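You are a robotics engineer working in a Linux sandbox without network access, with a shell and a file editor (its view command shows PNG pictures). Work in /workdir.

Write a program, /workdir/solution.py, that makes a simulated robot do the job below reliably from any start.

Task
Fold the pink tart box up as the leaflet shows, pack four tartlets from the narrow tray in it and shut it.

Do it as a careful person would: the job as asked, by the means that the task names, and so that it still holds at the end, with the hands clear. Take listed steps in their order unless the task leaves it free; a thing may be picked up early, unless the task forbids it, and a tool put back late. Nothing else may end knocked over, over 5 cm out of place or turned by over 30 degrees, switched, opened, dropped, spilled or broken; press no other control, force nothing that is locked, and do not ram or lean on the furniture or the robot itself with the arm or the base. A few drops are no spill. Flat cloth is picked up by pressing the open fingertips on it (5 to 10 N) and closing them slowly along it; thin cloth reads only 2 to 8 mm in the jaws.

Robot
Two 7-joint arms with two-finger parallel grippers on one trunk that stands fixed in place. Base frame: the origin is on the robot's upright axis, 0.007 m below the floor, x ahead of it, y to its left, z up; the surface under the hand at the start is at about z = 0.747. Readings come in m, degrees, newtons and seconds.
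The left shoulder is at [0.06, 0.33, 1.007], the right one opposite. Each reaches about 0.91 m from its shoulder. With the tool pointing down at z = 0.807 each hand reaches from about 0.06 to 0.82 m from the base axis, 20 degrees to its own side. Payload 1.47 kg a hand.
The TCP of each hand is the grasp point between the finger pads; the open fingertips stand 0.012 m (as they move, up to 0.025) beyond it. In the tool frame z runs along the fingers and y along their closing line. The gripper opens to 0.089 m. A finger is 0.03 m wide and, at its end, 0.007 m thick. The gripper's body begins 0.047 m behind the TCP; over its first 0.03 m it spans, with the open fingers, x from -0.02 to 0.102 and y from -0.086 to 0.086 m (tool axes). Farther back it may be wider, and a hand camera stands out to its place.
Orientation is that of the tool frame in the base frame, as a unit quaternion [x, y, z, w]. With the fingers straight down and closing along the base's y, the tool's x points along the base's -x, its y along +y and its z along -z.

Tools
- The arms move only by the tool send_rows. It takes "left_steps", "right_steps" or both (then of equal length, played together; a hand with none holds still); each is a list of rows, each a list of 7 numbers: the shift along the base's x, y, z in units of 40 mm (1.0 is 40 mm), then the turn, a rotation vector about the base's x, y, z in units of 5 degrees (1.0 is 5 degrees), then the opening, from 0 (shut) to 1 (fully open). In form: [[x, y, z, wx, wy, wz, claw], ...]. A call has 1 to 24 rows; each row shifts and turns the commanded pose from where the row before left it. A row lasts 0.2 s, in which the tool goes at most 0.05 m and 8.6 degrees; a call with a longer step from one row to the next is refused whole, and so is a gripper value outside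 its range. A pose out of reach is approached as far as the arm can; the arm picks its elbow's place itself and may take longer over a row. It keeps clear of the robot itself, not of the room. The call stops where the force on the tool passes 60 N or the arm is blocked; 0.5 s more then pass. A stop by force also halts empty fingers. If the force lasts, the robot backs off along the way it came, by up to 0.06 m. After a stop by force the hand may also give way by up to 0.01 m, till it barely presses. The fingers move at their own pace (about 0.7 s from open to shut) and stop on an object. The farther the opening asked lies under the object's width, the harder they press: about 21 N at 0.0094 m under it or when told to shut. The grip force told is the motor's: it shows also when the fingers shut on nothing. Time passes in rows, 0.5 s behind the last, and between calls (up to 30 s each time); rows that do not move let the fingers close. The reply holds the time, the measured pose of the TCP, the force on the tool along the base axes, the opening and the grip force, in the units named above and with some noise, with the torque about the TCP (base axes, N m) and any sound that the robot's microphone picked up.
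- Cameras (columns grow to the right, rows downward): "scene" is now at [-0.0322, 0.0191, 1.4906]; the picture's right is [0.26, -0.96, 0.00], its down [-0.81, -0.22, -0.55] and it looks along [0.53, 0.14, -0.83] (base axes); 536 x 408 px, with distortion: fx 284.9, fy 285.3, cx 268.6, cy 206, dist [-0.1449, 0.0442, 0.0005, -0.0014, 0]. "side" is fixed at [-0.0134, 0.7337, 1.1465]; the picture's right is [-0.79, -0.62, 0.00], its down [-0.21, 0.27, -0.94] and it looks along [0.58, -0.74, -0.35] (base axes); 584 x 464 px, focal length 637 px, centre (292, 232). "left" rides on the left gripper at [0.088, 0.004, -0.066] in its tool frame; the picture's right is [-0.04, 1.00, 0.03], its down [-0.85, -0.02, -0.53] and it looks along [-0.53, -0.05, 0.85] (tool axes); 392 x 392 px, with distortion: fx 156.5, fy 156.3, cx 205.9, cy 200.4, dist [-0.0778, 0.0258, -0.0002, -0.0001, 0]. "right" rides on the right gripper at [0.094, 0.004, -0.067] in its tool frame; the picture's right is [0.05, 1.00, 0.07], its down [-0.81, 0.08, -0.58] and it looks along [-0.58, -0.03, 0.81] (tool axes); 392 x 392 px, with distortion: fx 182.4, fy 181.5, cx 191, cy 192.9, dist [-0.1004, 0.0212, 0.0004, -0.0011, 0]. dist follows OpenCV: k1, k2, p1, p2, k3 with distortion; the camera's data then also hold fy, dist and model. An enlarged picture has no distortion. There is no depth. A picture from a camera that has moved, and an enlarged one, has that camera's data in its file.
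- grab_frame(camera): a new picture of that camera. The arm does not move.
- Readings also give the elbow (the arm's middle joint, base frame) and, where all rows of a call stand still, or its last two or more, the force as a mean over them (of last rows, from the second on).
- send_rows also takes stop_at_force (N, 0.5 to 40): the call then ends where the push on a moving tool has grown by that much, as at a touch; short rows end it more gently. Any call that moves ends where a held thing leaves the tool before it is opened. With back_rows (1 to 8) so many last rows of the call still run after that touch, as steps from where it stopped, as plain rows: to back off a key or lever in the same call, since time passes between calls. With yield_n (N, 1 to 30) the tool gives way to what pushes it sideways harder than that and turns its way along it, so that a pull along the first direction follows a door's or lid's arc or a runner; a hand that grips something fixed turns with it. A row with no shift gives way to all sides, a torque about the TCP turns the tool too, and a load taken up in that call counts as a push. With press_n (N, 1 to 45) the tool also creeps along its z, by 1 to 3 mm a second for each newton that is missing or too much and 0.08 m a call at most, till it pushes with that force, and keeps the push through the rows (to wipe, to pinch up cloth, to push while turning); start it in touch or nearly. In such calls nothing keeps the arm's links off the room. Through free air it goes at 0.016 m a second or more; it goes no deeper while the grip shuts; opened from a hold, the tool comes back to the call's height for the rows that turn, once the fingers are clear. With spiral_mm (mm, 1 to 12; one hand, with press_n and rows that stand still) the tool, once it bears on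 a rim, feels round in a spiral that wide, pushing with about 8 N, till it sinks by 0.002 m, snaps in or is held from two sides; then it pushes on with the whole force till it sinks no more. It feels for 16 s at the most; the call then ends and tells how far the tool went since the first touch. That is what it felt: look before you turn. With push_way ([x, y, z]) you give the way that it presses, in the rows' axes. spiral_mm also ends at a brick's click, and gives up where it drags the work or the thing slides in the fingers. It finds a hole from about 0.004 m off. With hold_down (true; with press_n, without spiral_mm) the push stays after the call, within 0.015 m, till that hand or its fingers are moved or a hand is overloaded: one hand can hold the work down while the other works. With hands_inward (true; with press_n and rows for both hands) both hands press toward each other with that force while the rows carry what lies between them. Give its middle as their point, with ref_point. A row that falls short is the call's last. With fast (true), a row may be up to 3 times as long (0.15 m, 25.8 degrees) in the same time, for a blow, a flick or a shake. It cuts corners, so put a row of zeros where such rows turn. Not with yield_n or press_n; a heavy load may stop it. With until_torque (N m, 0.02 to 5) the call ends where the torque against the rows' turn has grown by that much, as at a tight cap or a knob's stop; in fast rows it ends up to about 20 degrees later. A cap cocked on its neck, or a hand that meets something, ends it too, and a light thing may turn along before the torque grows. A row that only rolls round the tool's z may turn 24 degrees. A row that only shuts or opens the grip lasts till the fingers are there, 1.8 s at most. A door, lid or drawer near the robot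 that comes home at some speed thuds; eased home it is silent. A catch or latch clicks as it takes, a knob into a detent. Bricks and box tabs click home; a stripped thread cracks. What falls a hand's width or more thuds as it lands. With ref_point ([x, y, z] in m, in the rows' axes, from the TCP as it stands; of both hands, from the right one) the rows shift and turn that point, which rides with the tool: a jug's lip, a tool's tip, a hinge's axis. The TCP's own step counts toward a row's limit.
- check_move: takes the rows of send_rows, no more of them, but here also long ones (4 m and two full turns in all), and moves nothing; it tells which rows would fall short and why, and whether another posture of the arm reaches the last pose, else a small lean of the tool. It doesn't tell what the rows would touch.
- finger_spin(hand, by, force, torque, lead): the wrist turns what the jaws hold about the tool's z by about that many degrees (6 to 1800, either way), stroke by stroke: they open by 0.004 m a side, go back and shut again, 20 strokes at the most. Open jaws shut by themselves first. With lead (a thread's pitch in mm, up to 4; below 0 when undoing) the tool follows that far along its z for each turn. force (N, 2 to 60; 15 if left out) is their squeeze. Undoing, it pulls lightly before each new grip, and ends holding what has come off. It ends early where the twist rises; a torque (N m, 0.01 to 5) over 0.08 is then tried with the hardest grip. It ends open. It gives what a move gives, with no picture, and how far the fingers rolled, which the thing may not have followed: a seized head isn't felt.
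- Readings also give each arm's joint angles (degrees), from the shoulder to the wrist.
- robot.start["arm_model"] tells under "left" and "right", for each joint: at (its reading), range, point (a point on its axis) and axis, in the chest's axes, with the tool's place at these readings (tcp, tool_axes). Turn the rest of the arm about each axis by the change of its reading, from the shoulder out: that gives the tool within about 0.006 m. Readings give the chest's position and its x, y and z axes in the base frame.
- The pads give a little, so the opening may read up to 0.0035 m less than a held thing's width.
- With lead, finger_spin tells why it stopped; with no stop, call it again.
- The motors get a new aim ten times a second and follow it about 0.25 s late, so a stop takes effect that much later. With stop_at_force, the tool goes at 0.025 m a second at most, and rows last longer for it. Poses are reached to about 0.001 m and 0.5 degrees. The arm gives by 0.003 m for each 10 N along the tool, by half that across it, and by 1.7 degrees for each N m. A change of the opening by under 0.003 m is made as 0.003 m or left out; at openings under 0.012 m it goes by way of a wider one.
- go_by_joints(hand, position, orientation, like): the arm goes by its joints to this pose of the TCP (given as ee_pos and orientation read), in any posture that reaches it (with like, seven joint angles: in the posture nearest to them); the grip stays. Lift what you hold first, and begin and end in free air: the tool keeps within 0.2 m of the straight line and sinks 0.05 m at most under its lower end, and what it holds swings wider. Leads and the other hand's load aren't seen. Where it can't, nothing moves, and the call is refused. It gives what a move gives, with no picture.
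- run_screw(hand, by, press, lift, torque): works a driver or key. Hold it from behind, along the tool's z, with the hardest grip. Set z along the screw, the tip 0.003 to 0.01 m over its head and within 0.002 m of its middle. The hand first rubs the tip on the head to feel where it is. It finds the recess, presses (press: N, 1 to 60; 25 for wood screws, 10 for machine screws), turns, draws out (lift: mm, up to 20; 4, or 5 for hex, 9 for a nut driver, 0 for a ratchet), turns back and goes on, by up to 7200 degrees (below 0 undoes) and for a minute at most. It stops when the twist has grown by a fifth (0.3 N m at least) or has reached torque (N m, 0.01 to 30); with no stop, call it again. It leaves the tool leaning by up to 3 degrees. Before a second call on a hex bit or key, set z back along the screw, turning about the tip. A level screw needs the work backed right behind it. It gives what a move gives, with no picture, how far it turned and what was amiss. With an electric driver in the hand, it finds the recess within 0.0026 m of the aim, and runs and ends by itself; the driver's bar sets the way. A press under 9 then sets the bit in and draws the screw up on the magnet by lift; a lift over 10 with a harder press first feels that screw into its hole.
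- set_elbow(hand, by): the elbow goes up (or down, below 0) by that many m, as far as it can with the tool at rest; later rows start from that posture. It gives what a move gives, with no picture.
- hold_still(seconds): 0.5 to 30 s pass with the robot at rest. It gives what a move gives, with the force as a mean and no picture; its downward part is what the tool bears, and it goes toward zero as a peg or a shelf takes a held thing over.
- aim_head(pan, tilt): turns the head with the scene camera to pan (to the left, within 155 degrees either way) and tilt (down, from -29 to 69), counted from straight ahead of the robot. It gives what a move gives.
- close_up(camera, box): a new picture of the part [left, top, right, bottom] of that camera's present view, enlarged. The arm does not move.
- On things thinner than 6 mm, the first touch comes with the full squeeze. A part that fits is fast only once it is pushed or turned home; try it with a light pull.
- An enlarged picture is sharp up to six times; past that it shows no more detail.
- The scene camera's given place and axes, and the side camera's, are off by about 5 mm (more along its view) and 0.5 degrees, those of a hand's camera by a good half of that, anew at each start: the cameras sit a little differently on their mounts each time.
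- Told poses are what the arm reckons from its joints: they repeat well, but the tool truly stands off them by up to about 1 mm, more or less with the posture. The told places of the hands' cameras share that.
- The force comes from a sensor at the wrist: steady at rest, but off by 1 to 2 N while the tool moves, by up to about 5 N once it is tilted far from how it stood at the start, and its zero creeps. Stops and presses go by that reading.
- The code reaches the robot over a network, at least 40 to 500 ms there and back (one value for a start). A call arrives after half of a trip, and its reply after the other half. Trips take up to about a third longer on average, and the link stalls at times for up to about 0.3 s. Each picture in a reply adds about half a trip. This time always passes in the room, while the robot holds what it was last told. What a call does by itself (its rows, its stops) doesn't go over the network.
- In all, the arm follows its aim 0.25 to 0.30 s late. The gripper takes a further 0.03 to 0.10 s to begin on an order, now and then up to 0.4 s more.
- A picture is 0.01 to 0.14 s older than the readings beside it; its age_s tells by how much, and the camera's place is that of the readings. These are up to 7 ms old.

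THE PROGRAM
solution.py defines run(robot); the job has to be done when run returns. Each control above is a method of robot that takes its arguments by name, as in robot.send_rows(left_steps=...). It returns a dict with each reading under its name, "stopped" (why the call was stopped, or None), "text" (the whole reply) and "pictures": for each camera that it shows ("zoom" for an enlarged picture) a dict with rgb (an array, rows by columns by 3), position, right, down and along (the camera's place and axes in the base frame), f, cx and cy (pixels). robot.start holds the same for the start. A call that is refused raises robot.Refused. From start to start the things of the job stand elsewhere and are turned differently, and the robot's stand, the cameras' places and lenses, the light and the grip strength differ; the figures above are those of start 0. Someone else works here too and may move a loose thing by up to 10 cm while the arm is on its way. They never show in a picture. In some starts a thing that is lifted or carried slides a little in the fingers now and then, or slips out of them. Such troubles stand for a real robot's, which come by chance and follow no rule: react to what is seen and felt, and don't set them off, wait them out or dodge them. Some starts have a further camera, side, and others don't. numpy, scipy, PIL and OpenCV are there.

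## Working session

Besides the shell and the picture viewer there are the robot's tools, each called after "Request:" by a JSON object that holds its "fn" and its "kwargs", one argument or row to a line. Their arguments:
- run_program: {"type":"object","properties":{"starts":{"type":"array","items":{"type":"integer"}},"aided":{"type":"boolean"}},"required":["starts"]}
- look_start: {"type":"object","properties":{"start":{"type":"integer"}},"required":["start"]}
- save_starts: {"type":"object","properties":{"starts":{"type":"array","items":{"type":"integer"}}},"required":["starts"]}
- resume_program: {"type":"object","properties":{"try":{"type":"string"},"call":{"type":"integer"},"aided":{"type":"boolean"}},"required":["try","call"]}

Start 0 reads:
t: 0.0
left_ee_pos: [0.363, 0.2873, 1.0877]
left_orientation: [0.0, 1.0, 0.0, 0.0]
left_ft_force: [0.0, 0.0, 0.0]
left_wrist_torque: [0.0, 0.0, 0.0]
left_gripper_width: 0.0887
left_finger_force: 0.1
left_joint angles: [77.1, -52.9, -40.4, 124.7, -31.5, 99.0, -135.5]
left_elbow: [0.0468, 0.5421, 1.2161]
right_ee_pos: [0.463, -0.0023, 1.0842]
right_orientation: [0.001, 1.0, 0.0, 0.0]
right_ft_force: [0.0, 0.0, 0.0]
right_wrist_torque: [0.0, 0.0, 0.0]
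right_gripper_width: 0.0887
right_finger_force: 0.1
right_joint angles: [29.4, 8.5, 10.8, 87.5, -1.7, 84.1, -139.6]
right_elbow: [0.137, -0.2752, 1.2889]
chest position: [-0.0001, 0.0001, 1.007]
chest axes: [[1.0, -0.0003, 0.0], [0.0003, 1.0, 0.0], [0.0, 0.0, 1.0]]
head pan, tilt: [15.3, 56.6]
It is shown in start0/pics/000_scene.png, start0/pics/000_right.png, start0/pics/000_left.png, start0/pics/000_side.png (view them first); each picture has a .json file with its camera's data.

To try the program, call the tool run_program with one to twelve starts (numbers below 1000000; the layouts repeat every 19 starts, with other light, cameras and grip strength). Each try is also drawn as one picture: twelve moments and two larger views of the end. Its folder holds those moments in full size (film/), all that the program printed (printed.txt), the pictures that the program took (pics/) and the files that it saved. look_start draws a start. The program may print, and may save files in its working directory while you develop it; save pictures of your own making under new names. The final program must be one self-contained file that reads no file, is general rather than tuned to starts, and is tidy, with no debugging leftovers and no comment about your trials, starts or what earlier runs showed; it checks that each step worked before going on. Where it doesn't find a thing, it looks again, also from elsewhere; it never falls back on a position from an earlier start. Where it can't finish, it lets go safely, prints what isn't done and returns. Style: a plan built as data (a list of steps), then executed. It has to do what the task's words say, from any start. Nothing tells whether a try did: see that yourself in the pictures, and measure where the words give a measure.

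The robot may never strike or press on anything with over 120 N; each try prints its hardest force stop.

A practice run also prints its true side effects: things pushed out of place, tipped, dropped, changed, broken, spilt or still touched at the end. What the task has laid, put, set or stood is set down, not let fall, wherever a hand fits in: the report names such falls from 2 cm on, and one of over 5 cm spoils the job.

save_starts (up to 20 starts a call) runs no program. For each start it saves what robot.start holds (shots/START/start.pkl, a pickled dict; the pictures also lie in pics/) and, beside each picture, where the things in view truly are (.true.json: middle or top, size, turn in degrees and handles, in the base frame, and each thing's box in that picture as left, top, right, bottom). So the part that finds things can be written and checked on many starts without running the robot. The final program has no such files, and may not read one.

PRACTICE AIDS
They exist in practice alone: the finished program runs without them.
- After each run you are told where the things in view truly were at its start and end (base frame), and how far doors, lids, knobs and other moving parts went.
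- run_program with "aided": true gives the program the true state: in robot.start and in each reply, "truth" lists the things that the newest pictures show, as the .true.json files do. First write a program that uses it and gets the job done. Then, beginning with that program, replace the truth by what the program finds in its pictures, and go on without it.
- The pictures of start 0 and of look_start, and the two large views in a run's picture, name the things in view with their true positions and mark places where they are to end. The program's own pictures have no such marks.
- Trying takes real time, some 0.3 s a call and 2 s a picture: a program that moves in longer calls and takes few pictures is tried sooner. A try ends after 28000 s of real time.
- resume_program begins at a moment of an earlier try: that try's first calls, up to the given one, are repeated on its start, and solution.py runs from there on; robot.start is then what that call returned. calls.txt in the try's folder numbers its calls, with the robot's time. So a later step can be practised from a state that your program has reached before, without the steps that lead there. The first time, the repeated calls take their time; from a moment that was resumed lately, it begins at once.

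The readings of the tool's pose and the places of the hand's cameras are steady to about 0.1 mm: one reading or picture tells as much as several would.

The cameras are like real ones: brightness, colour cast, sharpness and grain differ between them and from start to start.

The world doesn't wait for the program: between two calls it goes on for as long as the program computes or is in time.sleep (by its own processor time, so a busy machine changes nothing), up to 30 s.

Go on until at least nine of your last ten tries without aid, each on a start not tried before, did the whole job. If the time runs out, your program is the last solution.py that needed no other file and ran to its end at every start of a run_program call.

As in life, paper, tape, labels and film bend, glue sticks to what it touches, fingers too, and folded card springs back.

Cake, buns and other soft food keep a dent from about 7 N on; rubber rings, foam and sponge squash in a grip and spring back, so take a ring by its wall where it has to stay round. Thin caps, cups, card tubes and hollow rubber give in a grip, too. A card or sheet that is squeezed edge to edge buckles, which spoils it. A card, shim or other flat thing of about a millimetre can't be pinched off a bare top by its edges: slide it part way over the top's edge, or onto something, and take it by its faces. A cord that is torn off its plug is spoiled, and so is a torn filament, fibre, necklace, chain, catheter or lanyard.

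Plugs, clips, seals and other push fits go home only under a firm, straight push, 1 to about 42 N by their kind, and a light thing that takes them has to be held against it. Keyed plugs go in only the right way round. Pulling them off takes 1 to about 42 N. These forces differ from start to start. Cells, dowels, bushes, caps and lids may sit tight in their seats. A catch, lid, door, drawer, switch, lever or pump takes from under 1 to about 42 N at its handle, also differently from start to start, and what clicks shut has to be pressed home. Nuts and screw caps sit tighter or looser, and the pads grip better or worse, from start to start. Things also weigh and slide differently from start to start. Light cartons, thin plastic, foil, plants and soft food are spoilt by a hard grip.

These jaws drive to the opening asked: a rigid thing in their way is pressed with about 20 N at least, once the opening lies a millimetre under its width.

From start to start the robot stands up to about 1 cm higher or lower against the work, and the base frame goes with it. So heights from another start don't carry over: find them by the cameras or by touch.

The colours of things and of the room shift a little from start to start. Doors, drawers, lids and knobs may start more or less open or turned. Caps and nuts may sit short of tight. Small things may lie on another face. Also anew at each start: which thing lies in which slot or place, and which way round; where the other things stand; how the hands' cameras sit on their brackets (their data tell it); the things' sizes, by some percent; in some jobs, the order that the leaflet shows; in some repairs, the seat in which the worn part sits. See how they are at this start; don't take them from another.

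```bash
cd /workdir && ls -laR . | head -60 && cat start0/pics/*.json; nproc; free -g; python3 -c "import cv2, scipy, numpy; print(cv2.__version__, scipy.__version__, numpy.__version__)"
```

```text
.:
total 16
drwxr-xr-x  4 agent agent 4096 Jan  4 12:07 .
drwxr-xr-x 22 root  root  4096 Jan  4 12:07 ..
drwxr-xr-x  2 agent agent 4096 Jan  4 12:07 pics
drwxr-xr-x  3 agent agent 4096 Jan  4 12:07 start0

./pics:
total 8
drwxr-xr-x 2 agent agent 4096 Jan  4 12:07 .
drwxr-xr-x 4 agent agent 4096 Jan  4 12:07 ..

./start0:
total 12
drwxr-xr-x 3 agent agent 4096 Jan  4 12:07 .
drwxr-xr-x 4 agent agent 4096 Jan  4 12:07 ..
drwxr-xr-x 2 agent agent 4096 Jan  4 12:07 pics

./start0/pics:
total 1132
drwxr-xr-x 2 agent agent   4096 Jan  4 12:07 .
drwxr-xr-x 3 agent agent   4096 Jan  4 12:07 ..
-rw-r--r-- 1 agent agent    279 Jan  1  1970 000_left.json
-rw-r--r-- 1 agent agent 251798 Jan  1  1970 000_left.png
-rw-r--r-- 1 agent agent    278 Jan  1  1970 000_right.json
-rw-r--r-- 1 agent agent 216945 Jan  1  1970 000_right.png
-rw-r--r-- 1 agent agent    275 Jan  1  1970 000_scene.json
-rw-r--r-- 1 agent agent 314572 Jan  1  1970 000_scene.png
-rw-r--r-- 1 agent agent    199 Jan  1  1970 000_side.json
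-rw-r--r-- 1 agent agent 348090 Jan  1  1970 000_side.png
{"position": [0.2746, 0.2918, 1.153], "right": [0.0443, 0.9987, -0.0273], "down": [0.8473, -0.0231, 0.5305], "along": [0.5292, -0.0466, -0.8472], "f": 156.5, "cx": 205.9, "cy": 200.4, "fy": 156.3, "dist": [-0.0778, 0.0258, -0.0002, -0.0001, 0], "model": "radial", "age_s": 0.016}{"position": [0.3693, 0.0012, 1.1507], "right": [-0.0516, 0.9962, -0.0711], "down": [0.8095, 0.0834, 0.5813], "along": [0.585, -0.0276, -0.8106], "f": 182.4, "cx": 191.0, "cy": 192.9, "fy": 181.5, "dist": [-0.1004, 0.0212, 0.0004, -0.0011, 0], "model": "radial", "age_s": 0.033}{"position": [-0.0322, 0.0191, 1.4906], "right": [0.263, -0.9648, 0.0], "down": [-0.8056, -0.2196, -0.5502], "along": [0.5308, 0.1447, -0.835], "f": 284.9, "cx": 268.6, "cy": 206.0, "fy": 285.3, "dist": [-0.1449, 0.0442, 0.0005, -0.0014, 0], "model": "radial", "age_s": 0.03}{"position": [-0.0134, 0.7337, 1.1465], "right": [-0.7872, -0.6167, 0.0], "down": [-0.213, 0.2719, -0.9384], "along": [0.5787, -0.7387, -0.3455], "f": 637.4, "cx": 292.0, "cy": 232.0, "age_s": 0.014}2
               total        used        free      shared  buff/cache   available
Mem:               3           0           3           0           0           3
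Swap:              0           0           0
4.12.0 1.16.1 2.3.5
```

View /workdir/start0/pics/000_scene.png

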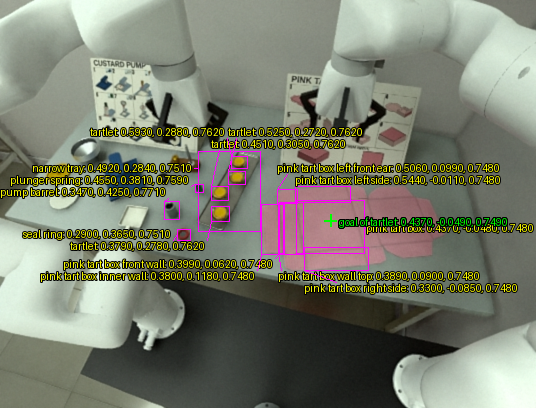

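View /workdir/start0/pics/000_right.png

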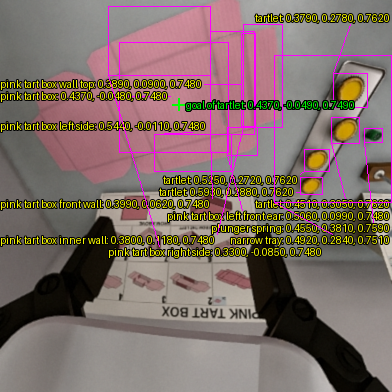

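View /workdir/start0/pics/000_left.png

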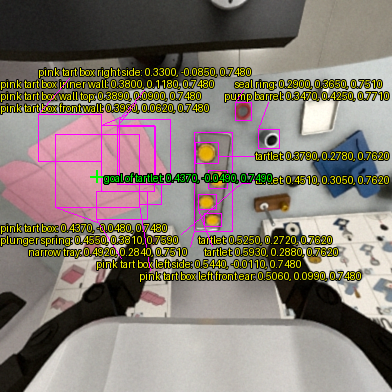

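View /workdir/start0/pics/000_side.png

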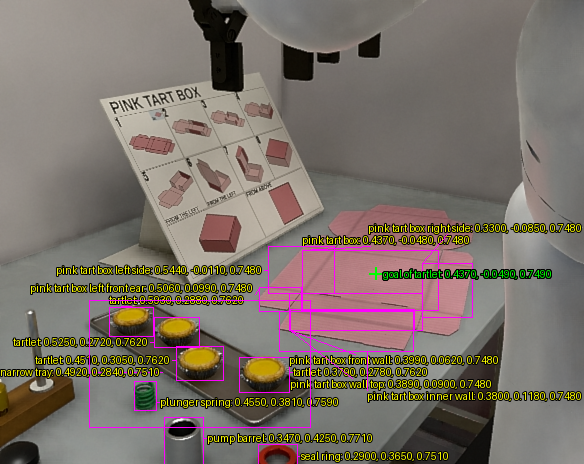

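Request:
{"fn": "save_starts", "kwargs": {
  "starts": [0,1,2,3,4,5,6,7,8,9,10,11,12,13,14,15,16,17,18]
}}

```text
shots/0: start.pkl, pics/000_scene.true.json, pics/000_right.true.json, pics/000_left.true.json, pics/000_side.true.json
shots/1: start.pkl, pics/000_scene.true.json, pics/000_right.true.json, pics/000_left.true.json, pics/000_side.true.json
shots/2: start.pkl, pics/000_scene.true.json, pics/000_right.true.json, pics/000_left.true.json, pics/000_side.true.json
shots/3: start.pkl, pics/000_scene.true.json, pics/000_right.true.json, pics/000_left.true.json, pics/000_side.true.json
shots/4: start.pkl, pics/000_scene.true.json, pics/000_right.true.json, pics/000_left.true.json, pics/000_side.true.json
shots/5: start.pkl, pics/000_scene.true.json, pics/000_right.true.json, pics/000_left.true.json, pics/000_side.true.json
shots/6: start.pkl, pics/000_scene.true.json, pics/000_right.true.json, pics/000_left.true.json, pics/000_side.true.json
shots/7: start.pkl, pics/000_scene.true.json, pics/000_right.true.json, pics/000_left.true.json, pics/000_side.true.json
shots/8: start.pkl, pics/000_scene.true.json, pics/000_right.true.json, pics/000_left.true.json, pics/000_side.true.json
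shots/9: start.pkl, pics/000_scene.true.json, pics/000_right.true.json, pics/000_left.true.json, pics/000_side.true.json
shots/10: start.pkl, pics/000_scene.true.json, pics/000_right.true.json, pics/000_left.true.json, pics/000_side.true.json
shots/11: start.pkl, pics/000_scene.true.json, pics/000_right.true.json, pics/000_left.true.json, pics/000_side.true.json
shots/12: start.pkl, pics/000_scene.true.json, pics/000_right.true.json, pics/000_left.true.json, pics/000_side.true.json
shots/13: start.pkl, pics/000_scene.true.json, pics/000_right.true.json, pics/000_left.true.json, pics/000_side.true.json
shots/14: start.pkl, pics/000_scene.true.json, pics/000_right.true.json, pics/000_left.true.json, pics/000_side.true.json
shots/15: start.pkl, pics/000_scene.true.json, pics/000_right.true.json, pics/000_left.true.json, pics/000_side.true.json
shots/16: start.pkl, pics/000_scene.true.json, pics/000_right.true.json, pics/000_left.true.json, pics/000_side.true.json
shots/17: start.pkl, pics/000_scene.true.json, pics/000_right.true.json, pics/000_left.true.json, pics/000_side.true.json
shots/18: start.pkl, pics/000_scene.true.json, pics/000_right.true.json, pics/000_left.true.json, pics/000_side.true.json
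```

```bash
cd /workdir && ls -R shots | head -40; cat shots/0/pics/*scene*.true.json
```

```text
shots:
0
1
10
11
12
13
14
15
16
17
18
2
3
4
5
6
7
8
9

shots/0:
pics
start.pkl

shots/0/pics:
000_left.json
000_left.png
000_left.true.json
000_right.json
000_right.png
000_right.true.json
000_scene.json
000_scene.png
000_scene.true.json
000_side.json
000_side.png
000_side.true.json

shots/1:
{"time_s": 0.0, "things": [{"name": "pink tart box", "centre": [0.437, -0.048, 0.748], "size": [0.172, 0.179, 0.002], "yaw": -161.0, "tilt": 0, "foot_top_z": [0.747, 0.749], "box": [296, 200, 364, 253]}, {"name": "tartlet", "centre": [0.451, 0.305, 0.762], "size": [0.049, 0.05, 0.022], "yaw": 161.0, "tilt": 0, "foot_top_z": [0.751, 0.773], "box": [211, 186, 228, 200]}, {"name": "pink tart box inside", "top": [0.437, -0.049, 0.749], "size": [0.146, 0.146], "yaw": -161.0}, {"name": "tartlet", "centre": [0.525, 0.272, 0.762], "size": [0.049, 0.05, 0.022], "yaw": -20.0, "tilt": 0, "foot_top_z": [0.751, 0.773], "box": [228, 171, 245, 184]}, {"name": "tartlet", "centre": [0.379, 0.278, 0.762], "size": [0.049, 0.05, 0.022], "yaw": 145.0, "tilt": 0, "foot_top_z": [0.751, 0.773], "box": [211, 206, 229, 221]}, {"name": "tartlet", "centre": [0.593, 0.288, 0.762], "size": [0.049, 0.05, 0.022], "yaw": 19.0, "tilt": 0, "foot_top_z": [0.751, 0.773], "box": [231, 156, 247, 168]}, {"name": "pump barrel", "centre": [0.347, 0.425, 0.771], "size": [0.032, 0.032, 0.049], "yaw": -139.0, "tilt": 0, "foot_top_z": [0.747, 0.796], "box": [164, 201, 179, 219]}, {"name": "pink tart box left side", "centre": [0.544, -0.011, 0.748], "moves": "turns", "axis": [0.33, -0.95, 0.0], "pivot": [0.518, -0.02, 0.748], "now": -0.0, "shut_open": [90.0, 0.0], "box": [295, 186, 350, 202]}, {"name": "pink tart box front wall",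 "centre": [0.399, 0.062, 0.748], "moves": "turns", "axis": [0.95, 0.33, 0.0], "pivot": [0.408, 0.037, 0.748], "now": -0.0, "shut_open": [90.0, 0.0], "box": [279, 202, 303, 254]}, {"name": "seal ring", "centre": [0.29, 0.365, 0.751], "size": [0.036, 0.036, 0.008], "yaw": -45.0, "tilt": 0, "foot_top_z": [0.747, 0.754], "box": [177, 229, 190, 240]}, {"name": "pink tart box left front ear", "centre": [0.506, 0.099, 0.748], "handles": [[0.488, 0.117, 0.748]], "moves": "turns", "axis": [0.95, 0.33, 0.0], "pivot": [0.516, 0.072, 0.748], "now": -0.0, "shut_open": [90.0, 0.0], "box": [277, 189, 297, 203]}, {"name": "plunger spring", "centre": [0.455, 0.381, 0.759], "size": [0.022, 0.021, 0.024], "yaw": -77.0, "tilt": 0, "foot_top_z": [0.747, 0.771], "box": [195, 184, 203, 192]}, {"name": "pink tart box wall top", "centre": [0.389, 0.09, 0.748], "moves": "turns", "axis": [0.95, 0.33, 0.0], "pivot": [0.39, 0.088, 0.748], "now": -0.0, "shut_open": [90.0, 0.0], "box": [278, 204, 284, 253]}, {"name": "narrow tray", "centre": [0.492, 0.284, 0.751], "size": [0.089, 0.319, 0.008], "yaw": -95.0, "tilt": 0, "foot_top_z": [0.747, 0.754], "box": [198, 151, 260, 231]}, {"name": "pink tart box inner wall", "centre": [0.38, 0.118, 0.748], "handles": [[0.374, 0.135, 0.748]], "moves": "turns", "axis": [0.95, 0.33, 0.0], "pivot": [0.389, 0.092, 0.748], "now": -0.0, "shut_open": [90.0, 0.0], "box": [261, 204, 283, 254]}, {"name": "pink tart box right side", "centre": [0.33, -0.085, 0.748], "moves": "turns", "axis": [-0.33, 0.95, 0.0], "pivot": [0.356, -0.076, 0.748], "now": -0.0, "shut_open": [90.0, 0.0], "box": [304, 247, 368, 270]}]}
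```

```bash
cd /workdir && cat > tr.py <<'E'
import json,glob,sys
def truth(s):
    d={}
    for f in glob.glob(f'shots/{s}/pics/*.true.json'):
        for t in json.load(open(f))['things']:
            k=t['name']+str(t.get('centre',t.get('top')))
            t=dict(t); t.pop('box',None); d[k]=t
    return sorted(d.values(),key=lambda t:t['name'])
if __name__=='__main__':
    for s in sys.argv[1:]:
        print('---',s)
        for t in truth(s): print(t)
E
python3 tr.py 0 1; python3 - <<'E'
import sys; sys.path.insert(0,'/workdir')
from tr import *
import pickle
for s in range(19):
    T=truth(s)
    b=[t for t in T if t['name']=='pink tart box'][0]
    tr=[t for t in T if t['name']=='narrow tray'][0]
    ta=[t for t in T if t['name']=='tartlet']
    print(s,b['centre'],b['size'],b['yaw'],'| tray',tr['centre'],tr['size'],tr['yaw'],len(ta),ta[0]['size'], sorted(set(t['name'] for t in T if 'tart' not in t['name'] and 'narrow' not in t['name'])))
d=pickle.load(open('shots/0/start.pkl','rb'))
for k,v in d.items():
    if k!='pictures': print(k,v)
print({k:(v if k!='rgb' else v.shape) for k,v in d['pictures']['left'].items()})
E
```

```text
--- 0
{'name': 'narrow tray', 'centre': [0.492, 0.284, 0.751], 'size': [0.089, 0.319, 0.008], 'yaw': -95.0, 'tilt': 0, 'foot_top_z': [0.747, 0.754]}
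{'name': 'pink tart box', 'centre': [0.437, -0.048, 0.748], 'size': [0.172, 0.179, 0.002], 'yaw': -161.0, 'tilt': 0, 'foot_top_z': [0.747, 0.749]}
{'name': 'pink tart box front wall', 'centre': [0.399, 0.062, 0.748], 'moves': 'turns', 'axis': [0.95, 0.33, 0.0], 'pivot': [0.408, 0.037, 0.748], 'now': -0.0, 'shut_open': [90.0, 0.0]}
{'name': 'pink tart box inner wall', 'centre': [0.38, 0.118, 0.748], 'handles': [[0.374, 0.135, 0.748]], 'moves': 'turns', 'axis': [0.95, 0.33, 0.0], 'pivot': [0.389, 0.092, 0.748], 'now': -0.0, 'shut_open': [90.0, 0.0]}
{'name': 'pink tart box inside', 'top': [0.437, -0.049, 0.749], 'size': [0.146, 0.146], 'yaw': -161.0}
{'name': 'pink tart box left front ear', 'centre': [0.506, 0.099, 0.748], 'handles': [[0.488, 0.117, 0.748]], 'moves': 'turns', 'axis': [0.95, 0.33, 0.0], 'pivot': [0.516, 0.072, 0.748], 'now': -0.0, 'shut_open': [90.0, 0.0]}
{'name': 'pink tart box left side', 'centre': [0.544, -0.011, 0.748], 'moves': 'turns', 'axis': [0.33, -0.95, 0.0], 'pivot': [0.518, -0.02, 0.748], 'now': -0.0, 'shut_open': [90.0, 0.0]}
{'name': 'pink tart box right side', 'centre': [0.33, -0.085, 0.748], 'moves': 'turns', 'axis': [-0.33, 0.95, 0.0], 'pivot': [0.356, -0.076, 0.748], 'now': -0.0, 'shut_open': [90.0, 0.0]}
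{'name': 'pink tart box wall top', 'centre': [0.389, 0.09, 0.748], 'moves': 'turns', 'axis': [0.95, 0.33, 0.0], 'pivot': [0.39, 0.088, 0.748], 'now': -0.0, 'shut_open': [90.0, 0.0]}
{'name': 'plunger spring', 'centre': [0.455, 0.381, 0.759], 'size': [0.022, 0.021, 0.024], 'yaw': -77.0, 'tilt': 0, 'foot_top_z': [0.747, 0.771]}
{'name': 'pump barrel', 'centre': [0.347, 0.425, 0.771], 'size': [0.032, 0.032, 0.049], 'yaw': -139.0, 'tilt': 0, 'foot_top_z': [0.747, 0.796]}
{'name': 'seal ring', 'centre': [0.29, 0.365, 0.751], 'size': [0.036, 0.036, 0.008], 'yaw': -45.0, 'tilt': 0, 'foot_top_z': [0.747, 0.754]}
{'name': 'tartlet', 'centre': [0.451, 0.305, 0.762], 'size': [0.049, 0.05, 0.022], 'yaw': 161.0, 'tilt': 0, 'foot_top_z': [0.751, 0.773]}
{'name': 'tartlet', 'centre': [0.525, 0.272, 0.762], 'size': [0.049, 0.05, 0.022], 'yaw': -20.0, 'tilt': 0, 'foot_top_z': [0.751, 0.773]}
{'name': 'tartlet', 'centre': [0.379, 0.278, 0.762], 'size': [0.049, 0.05, 0.022], 'yaw': 145.0, 'tilt': 0, 'foot_top_z': [0.751, 0.773]}
{'name': 'tartlet', 'centre': [0.593, 0.288, 0.762], 'size': [0.049, 0.05, 0.022], 'yaw': 19.0, 'tilt': 0, 'foot_top_z': [0.751, 0.773]}
--- 1
{'name': 'drip tray', 'centre': [0.476, 0.337, 0.744], 'size': [0.079, 0.111, 0.018], 'yaw': -92.0, 'tilt': 0, 'foot_top_z': [0.735, 0.753]}
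{'name': 'pink tart box', 'centre': [0.573, -0.135, 0.736], 'size': [0.172, 0.179, 0.002], 'yaw': 170.0, 'tilt': 0, 'foot_top_z': [0.735, 0.737]}
{'name': 'pink tart box back wall', 'centre': [0.551, -0.25, 0.736], 'moves': 'turns', 'axis': [-0.98, 0.18, 0.0], 'pivot': [0.556, -0.224, 0.736], 'now': -0.0, 'shut_open': [90.0, 0.0]}
{'name': 'pink tart box inner wall', 'centre': [0.604, 0.037, 0.736], 'handles': [[0.608, 0.055, 0.736]], 'moves': 'turns', 'axis': [0.98, -0.18, 0.0], 'pivot': [0.6, 0.01, 0.736], 'now': -0.0, 'shut_open': [90.0, 0.0]}
{'name': 'pink tart box inside', 'top': [0.572, -0.137, 0.737], 'size': [0.146, 0.146], 'yaw': 170.0}
{'name': 'pink tart box right back ear', 'centre': [0.441, -0.229, 0.736], 'handles': [[0.441, -0.252, 0.736]], 'moves': 'turns', 'axis': [-0.98, 0.18, 0.0], 'pivot': [0.445, -0.201, 0.736], 'now': 0.0, 'shut_open': [90.0, 0.0]}
{'name': 'pink tart box right front ear', 'centre': [0.483, 0.0, 0.736], 'handles': [[0.491, 0.021, 0.736]], 'moves': 'turns', 'axis': [0.98, -0.18, 0.0], 'pivot': [0.477, -0.029, 0.736], 'now': -0.0, 'shut_open': [90.0, 0.0]}
{'name': 'pink tart box right lid wing', 'centre': [0.428, -0.346, 0.736], 'handles': [[0.408, -0.356, 0.736]], 'moves': 'turns', 'axis': [0.18, 0.98, 0.0], 'pivot': [0.45, -0.347, 0.736], 'now': 0.0, 'shut_open': [90.0, 0.0]}
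{'name': 'pink tart box right side', 'centre': [0.461, -0.115, 0.736], 'moves': 'turns', 'axis': [0.18, 0.98, 0.0], 'pivot': [0.488, -0.12, 0.736], 'now': -0.0, 'shut_open': [90.0, 0.0]}
{'name': 'plunger spring', 'centre': [0.618, 0.214, 0.748], 'size': [0.023, 0.022, 0.026], 'yaw': -84.0, 'tilt': 0, 'foot_top_z': [0.735, 0.761]}
{'name': 'pump barrel', 'centre': [0.559, 0.253, 0.761], 'size': [0.034, 0.034, 0.051], 'yaw': -99.0, 'tilt': 0, 'foot_top_z': [0.735, 0.787]}
{'name': 'seal ring', 'centre': [0.444, 0.247, 0.739], 'size': [0.038, 0.038, 0.008], 'yaw': -107.0, 'tilt': 0, 'foot_top_z': [0.735, 0.743]}
{'name': 'tartlet', 'centre': [0.664, 0.092, 0.751], 'size': [0.048, 0.049, 0.023], 'yaw': 82.0, 'tilt': 0, 'foot_top_z': [0.739, 0.762]}
{'name': 'tartlet', 'centre': [0.792, 0.076, 0.751], 'size': [0.048, 0.049, 0.023], 'yaw': 159.0, 'tilt': 0, 'foot_top_z': [0.739, 0.762]}
{'name': 'tartlet', 'centre': [0.729, 0.104, 0.751], 'size': [0.048, 0.049, 0.023], 'yaw': 52.0, 'tilt': 0, 'foot_top_z': [0.739, 0.762]}
{'name': 'tartlet', 'centre': [0.569, 0.15, 0.751], 'size': [0.048, 0.049, 0.023], 'yaw': 33.0, 'tilt': 0, 'foot_top_z': [0.739, 0.762]}
0 [0.437, -0.048, 0.748] [0.172, 0.179, 0.002] -161.0 | tray [0.492, 0.284, 0.751] [0.089, 0.319, 0.008] -95.0 4 [0.049, 0.05, 0.022] ['plunger spring', 'pump barrel', 'seal ring']Traceback (most recent call last):
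  File "<stdin>", line 7, in <module>
IndexError: list index out of range
```

```bash
cd /workdir && mkdir -p v && python3 - <<'E'
from PIL import Image, ImageDraw
for n,ss in enumerate([range(0,9),range(9,19)]):
    W,H=536,408
    ss=list(ss)
    im=Image.new('RGB',(W*3,300*((len(ss)+2)//3)))
    for i,s in enumerate(ss):
        a=Image.open(f'shots/{s}/pics/000_scene.png').crop((0,40,536,340)); ImageDraw.Draw(a).text((5,5),str(s),fill='red')
        im.paste(a,(W*(i%3),300*(i//3)))
    im.save(f'v/all{n}.png')
E
```

```text
(no output)
```

View /workdir/v/all0.png

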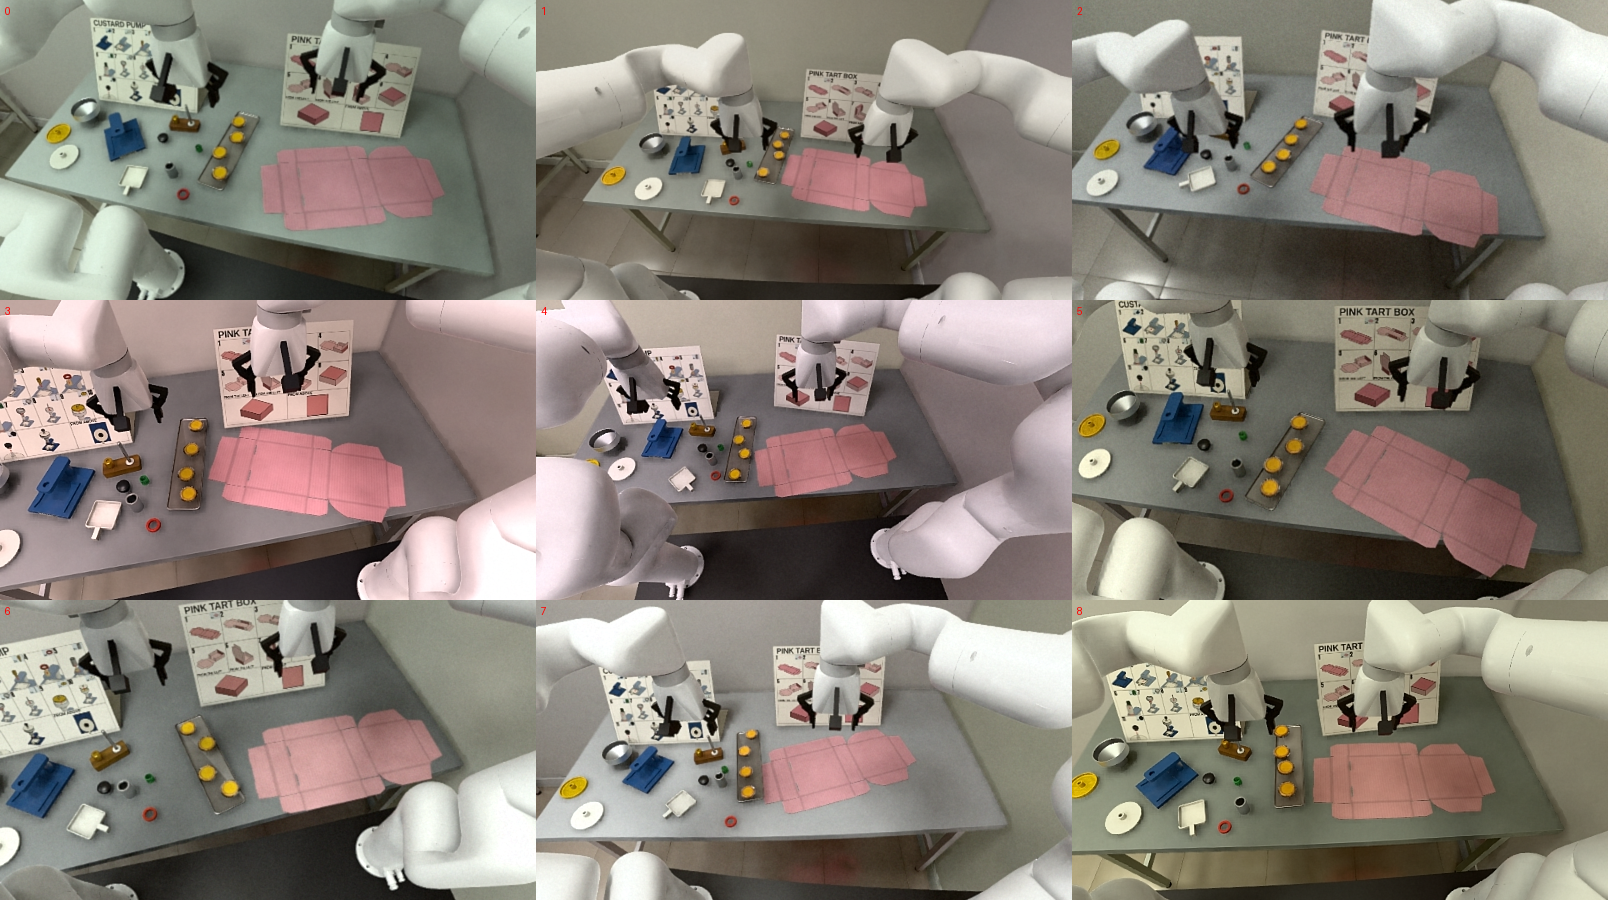

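View /workdir/v/all1.png

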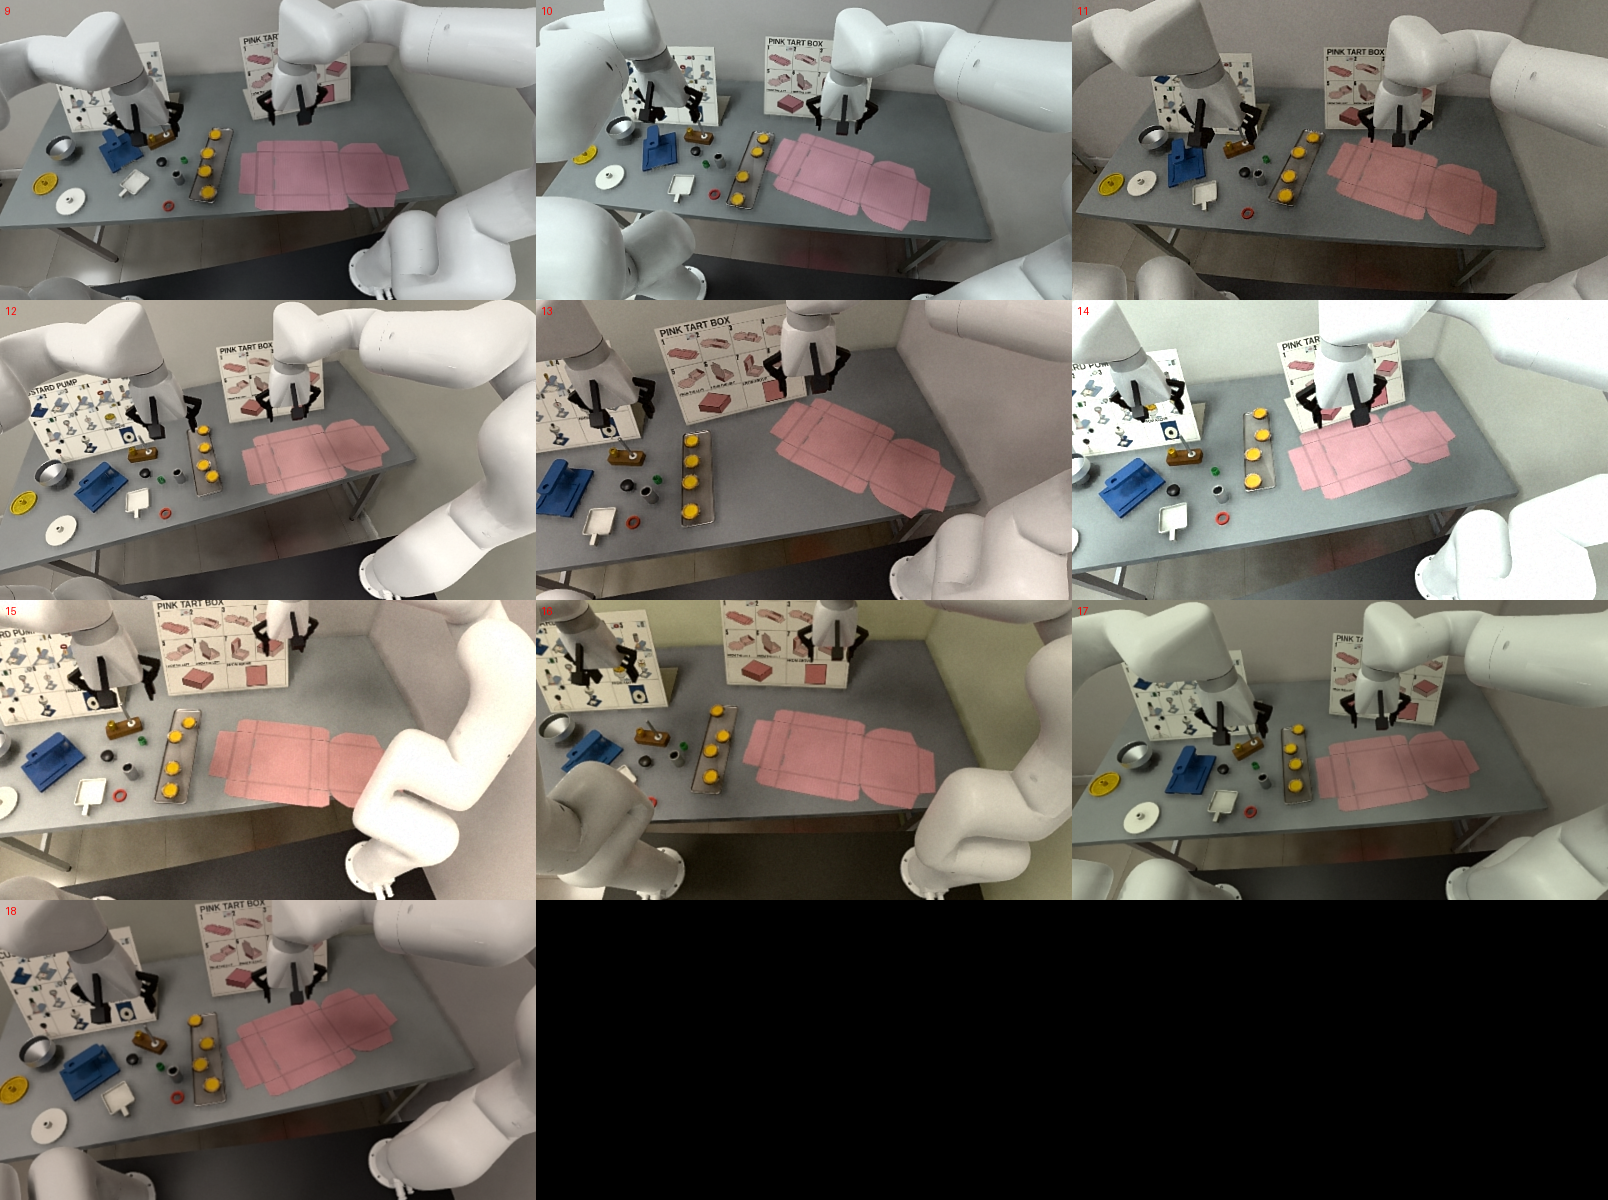

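```bash
cd /workdir && python3 - <<'E'
import sys; sys.path.insert(0,'/workdir')
from tr import *
import pickle
names=set()
for s in range(19):
    T=truth(s)
    b=[t for t in T if t['name']=='pink tart box'][0]
    tr=[t for t in T if t['name']=='narrow tray']
    tr=tr[0] if tr else dict(centre=0,size=0,yaw=0)
    ta=[t for t in T if t['name']=='tartlet']
    names|=set(t['name'] for t in T)
    d=pickle.load(open(f'shots/{s}/start.pkl','rb'))
    print(s,b['centre'],b['size'],b['yaw'],'| tray',tr['centre'],tr['size'],tr['yaw'],len(ta),ta[0]['size'],max(t['centre'][0] for t in ta), list(d['pictures']))
print(sorted(names))
d=pickle.load(open('shots/0/start.pkl','rb'))
for k,v in d.items():
    if k!='pictures': print(k,v)
print({k:(v if k!='rgb' else v.shape) for k,v in d['pictures']['left'].items()})
E
cat > solution.py <<'E'
import numpy as np
from PIL import Image
def run(robot):
    r=robot.send_rows(right_steps=[[-0.3,-1,0,0,0,0,1]]*8)
    print(r['text'])
    print({k:v for k,v in r.items() if k not in('pictures','text')})
    print(list(r.get('pictures',{})))
    r=robot.aim_head(pan=0,tilt=45)
    r=robot.grab_frame(camera='scene')
    for t in r.get('truth',[]): print(t)
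    r=robot.close_up(camera='side',box=[90,60,330,280])
    r=robot.close_up(camera='scene',box=[180,90,380,240])
    for b in ([190,100,290,175],[260,100,360,175],[190,150,290,225],[260,150,360,225]):
        r=robot.close_up(camera='scene',box=b)
    print(r['text'])
E
```

```text
0 [0.437, -0.048, 0.748] [0.172, 0.179, 0.002] -161.0 | tray [0.492, 0.284, 0.751] [0.089, 0.319, 0.008] -95.0 4 [0.049, 0.05, 0.022] 0.593 ['scene', 'right', 'left', 'side']
1 [0.573, -0.135, 0.736] [0.172, 0.179, 0.002] 170.0 | tray 0 0 0 4 [0.048, 0.049, 0.023] 0.792 ['scene', 'right', 'left', 'side']
2 [0.516, -0.158, 0.734] [0.172, 0.179, 0.002] 163.0 | tray [0.674, 0.134, 0.737] [0.093, 0.334, 0.008] -119.0 4 [0.05, 0.052, 0.023] 0.778 ['scene', 'right', 'left', 'side']
3 [0.45, -0.176, 0.737] [0.172, 0.179, 0.002] 158.0 | tray [0.529, 0.091, 0.74] [0.094, 0.336, 0.008] 80.0 4 [0.047, 0.049, 0.022] 0.648 ['scene', 'right', 'left', 'side']
4 [0.421, -0.1, 0.746] [0.172, 0.179, 0.002] -173.0 | tray 0 0 0 4 [0.048, 0.049, 0.024] 0.612 ['scene', 'right', 'left', 'side']
5 [0.409, -0.126, 0.732] [0.172, 0.179, 0.002] 156.0 | tray [0.445, 0.196, 0.735] [0.091, 0.324, 0.008] -107.0 4 [0.051, 0.053, 0.021] 0.557 ['scene', 'right', 'left', 'side']
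6 [0.347, -0.263, 0.746] [0.172, 0.179, 0.002] -180.0 | tray [0.415, 0.059, 0.749] [0.094, 0.335, 0.008] -75.0 4 [0.05, 0.052, 0.021] 0.53 ['scene', 'right', 'left', 'side']
7 [0.547, 0.029, 0.742] [0.172, 0.179, 0.002] -159.0 | tray [0.56, 0.275, 0.746] [0.09, 0.322, 0.008] 104.0 4 [0.046, 0.048, 0.021] 0.686 ['scene', 'right', 'left', 'side']
8 [0.47, -0.168, 0.738] [0.172, 0.179, 0.002] 178.0 | tray [0.545, 0.112, 0.741] [0.091, 0.327, 0.008] -88.0 4 [0.053, 0.054, 0.023] 0.669 ['scene', 'right', 'left', 'side']
9 [0.417, -0.219, 0.743] [0.172, 0.179, 0.002] 168.0 | tray 0 0 0 4 [0.05, 0.052, 0.022] 0.627 ['scene', 'right', 'left', 'side']
10 [0.512, -0.034, 0.736] [0.172, 0.179, 0.002] 164.0 | tray 0 0 0 4 [0.047, 0.049, 0.024] 0.616 ['scene', 'right', 'left', 'side']
11 [0.546, -0.11, 0.74] [0.172, 0.179, 0.002] 162.0 | tray 0 0 0 4 [0.053, 0.055, 0.023] 0.68 ['scene', 'right', 'left', 'side']
12 [0.527, -0.195, 0.74] [0.172, 0.179, 0.002] -175.0 | tray 0 0 0 4 [0.05, 0.052, 0.024] 0.711 ['scene', 'right', 'left', 'side']
13 [0.511, -0.254, 0.744] [0.172, 0.179, 0.002] 138.0 | tray [0.469, 0.181, 0.747] [0.09, 0.324, 0.008] 90.0 4 [0.048, 0.05, 0.021] 0.584 ['scene', 'right', 'left', 'side']
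14 [0.508, -0.249, 0.749] [0.172, 0.179, 0.002] -175.0 | tray [0.615, 0.05, 0.752] [0.094, 0.338, 0.008] -94.0 4 [0.054, 0.055, 0.021] 0.754 ['scene', 'right', 'left', 'side']
15 [0.413, -0.188, 0.74] [0.172, 0.179, 0.002] 160.0 | tray [0.5, 0.104, 0.743] [0.095, 0.34, 0.008] -104.0 4 [0.047, 0.049, 0.021] 0.595 ['scene', 'right', 'left', 'side']
16 [0.408, -0.065, 0.747] [0.172, 0.179, 0.002] 168.0 | tray 0 0 0 4 [0.046, 0.048, 0.024] 0.551 ['scene', 'right', 'left', 'side']
17 [0.467, -0.129, 0.746] [0.172, 0.179, 0.002] -174.0 | tray 0 0 0 4 [0.049, 0.051, 0.023] 0.655 ['scene', 'right', 'left', 'side']
18 [0.462, -0.143, 0.74] [0.172, 0.179, 0.002] -162.0 | tray 0 0 0 4 [0.049, 0.051, 0.022] 0.58 ['scene', 'right', 'left', 'side']
['custard pump stand', 'drip tray', 'narrow tray', 'pink tart box', 'pink tart box back wall', 'pink tart box front wall', 'pink tart box inner wall', 'pink tart box inside', 'pink tart box left back ear', 'pink tart box left front ear', 'pink tart box left side', 'pink tart box right back ear', 'pink tart box right front ear', 'pink tart box right lid wing', 'pink tart box right side', 'pink tart box wall top', 'plunger knob', 'plunger spring', 'pump barrel', 'pump nozzle', 'pump parts holder', 'pump plunger', 'seal ring', 'tart box leaflet', 'tartlet']
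stopped None
text t: 0.0
left_ee_pos: [0.363, 0.2873, 1.0877]
left_orientation: [0.0, 1.0, 0.0, 0.0]
left_ft_force: [0.0, 0.0, 0.0]
left_wrist_torque: [0.0, 0.0, 0.0]
left_gripper_width: 0.0887
left_finger_force: 0.1
left_joint angles: [77.1, -52.9, -40.4, 124.7, -31.5, 99.0, -135.5]
left_elbow: [0.0468, 0.5421, 1.2161]
right_ee_pos: [0.463, -0.0023, 1.0842]
right_orientation: [0.001, 1.0, 0.0, 0.0]
right_ft_force: [0.0, 0.0, 0.0]
right_wrist_torque: [0.0, 0.0, 0.0]
right_gripper_width: 0.0887
right_finger_force: 0.1
right_joint angles: [29.4, 8.5, 10.8, 87.5, -1.7, 84.1, -139.6]
right_elbow: [0.137, -0.2752, 1.2889]
chest position: [-0.0001, 0.0001, 1.007]
chest axes: [[1.0, -0.0003, 0.0], [0.0003, 1.0, 0.0], [0.0, 0.0, 1.0]]
head pan, tilt: [15.3, 56.6]
t 0.0
left_ee_pos [0.363, 0.2873, 1.0877]
left_orientation [0.0, 1.0, 0.0, 0.0]
left_ft_force [0.0, 0.0, 0.0]
left_wrist_torque [0.0, 0.0, 0.0]
left_gripper_width 0.0887
left_finger_force 0.1
left_joint angles [77.1, -52.9, -40.4, 124.7, -31.5, 99.0, -135.5]
left_elbow [0.0468, 0.5421, 1.2161]
right_ee_pos [0.463, -0.0023, 1.0842]
right_orientation [0.001, 1.0, 0.0, 0.0]
right_ft_force [0.0, 0.0, 0.0]
right_wrist_torque [0.0, 0.0, 0.0]
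right_gripper_width 0.0887
right_finger_force 0.1
right_joint angles [29.4, 8.5, 10.8, 87.5, -1.7, 84.1, -139.6]
right_elbow [0.137, -0.2752, 1.2889]
chest position [-0.0001, 0.0001, 1.007]
chest axes [[1.0, -0.0003, 0.0], [0.0003, 1.0, 0.0], [0.0, 0.0, 1.0]]
head pan, tilt [15.3, 56.6]
arm_model {'left': {'at': [77.14, -52.9, -40.35, 124.71, -31.51, 98.99, -135.48], 'range': [[-175.0, 175.0], [-116.0, 118.0], [-175.0, 175.0], [-3.0, 181.0], [-175.0, 175.0], [-95.0, 178.0], [-175.0, 175.0]], 'point': [[0.06, 0.33, 0.0], [0.06, 0.33, 0.0], [0.008, 0.5578, 0.1767], [0.0465, 0.5419, 0.2087], [0.3087, 0.3407, 0.3274], [0.3087, 0.3407, 0.3274], [0.3629, 0.2874, 0.2304]], 'axis': [[0.0, 0.0, -1.0], [0.9749, 0.2225, 0.0], [0.1775, -0.7776, -0.6032], [0.6561, 0.5503, -0.5164], [-0.7041, 0.6928, -0.1562], [0.7014, 0.7128, -0.0002], [0.0001, 0.0001, 1.0]], 'slides': [False, False, False, False, False, False, False], 'tcp': [0.3629, 0.2874, 0.0806], 'tool_axes': [[-1.0, 0.0004, 0.0001], [0.0004, 1.0, -0.0001], [-0.0001, -0.0001, -1.0]]}, 'right': {'at': [29.4, 8.53, 10.84, 87.52, -1.65, 84.08, -139.64], 'range': [[-175.0, 175.0], [-116.0, 118.0], [-175.0, 175.0], [-3.0, 181.0], [-175.0, 175.0], [-95.0, 178.0], [-175.0, 175.0]], 'point': [[0.06, -0.33, 0.0], [0.06, -0.33, 0.0], [0.0979, -0.3087, 0.2898], [0.1374, -0.275, 0.2821], [0.4048, -0.0513, 0.324], [0.4048, -0.0513, 0.324], [0.4629, -0.0021, 0.227]], 'axis': [[0.0, 0.0, 1.0], [-0.4909, 0.8712, 0.0], [0.1292, 0.0728, 0.9889], [-0.6442, 0.7644, 0.0279], [0.7588, 0.6432, -0.1027], [-0.6467, 0.7628, -0.0008], [0.0009, -0.0003, -1.0]], 'slides': [False, False, False, False, False, False, False], 'tcp': [0.463, -0.0022, 0.0772], 'tool_axes': [[-1.0, 0.0013, -0.0009], [0.0013, 1.0, -0.0003], [0.0009, -0.0003, -1.0]]}}
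{'position': array([0.2746, 0.2918, 1.153 ]), 'right': array([ 0.0443,  0.9987, -0.0273]), 'down': array([ 0.8473, -0.0231,  0.5305]), 'along': array([ 0.5292, -0.0466, -0.8472]), 'f': 156.5, 'cx': 205.9, 'cy': 200.4, 'fy': 156.3, 'dist': array([-0.0778,  0.0258, -0.0002, -0.0001,  0.    ]), 'model': 'radial', 'age_s': 0.016, 'rgb': (392, 392, 3)}
```

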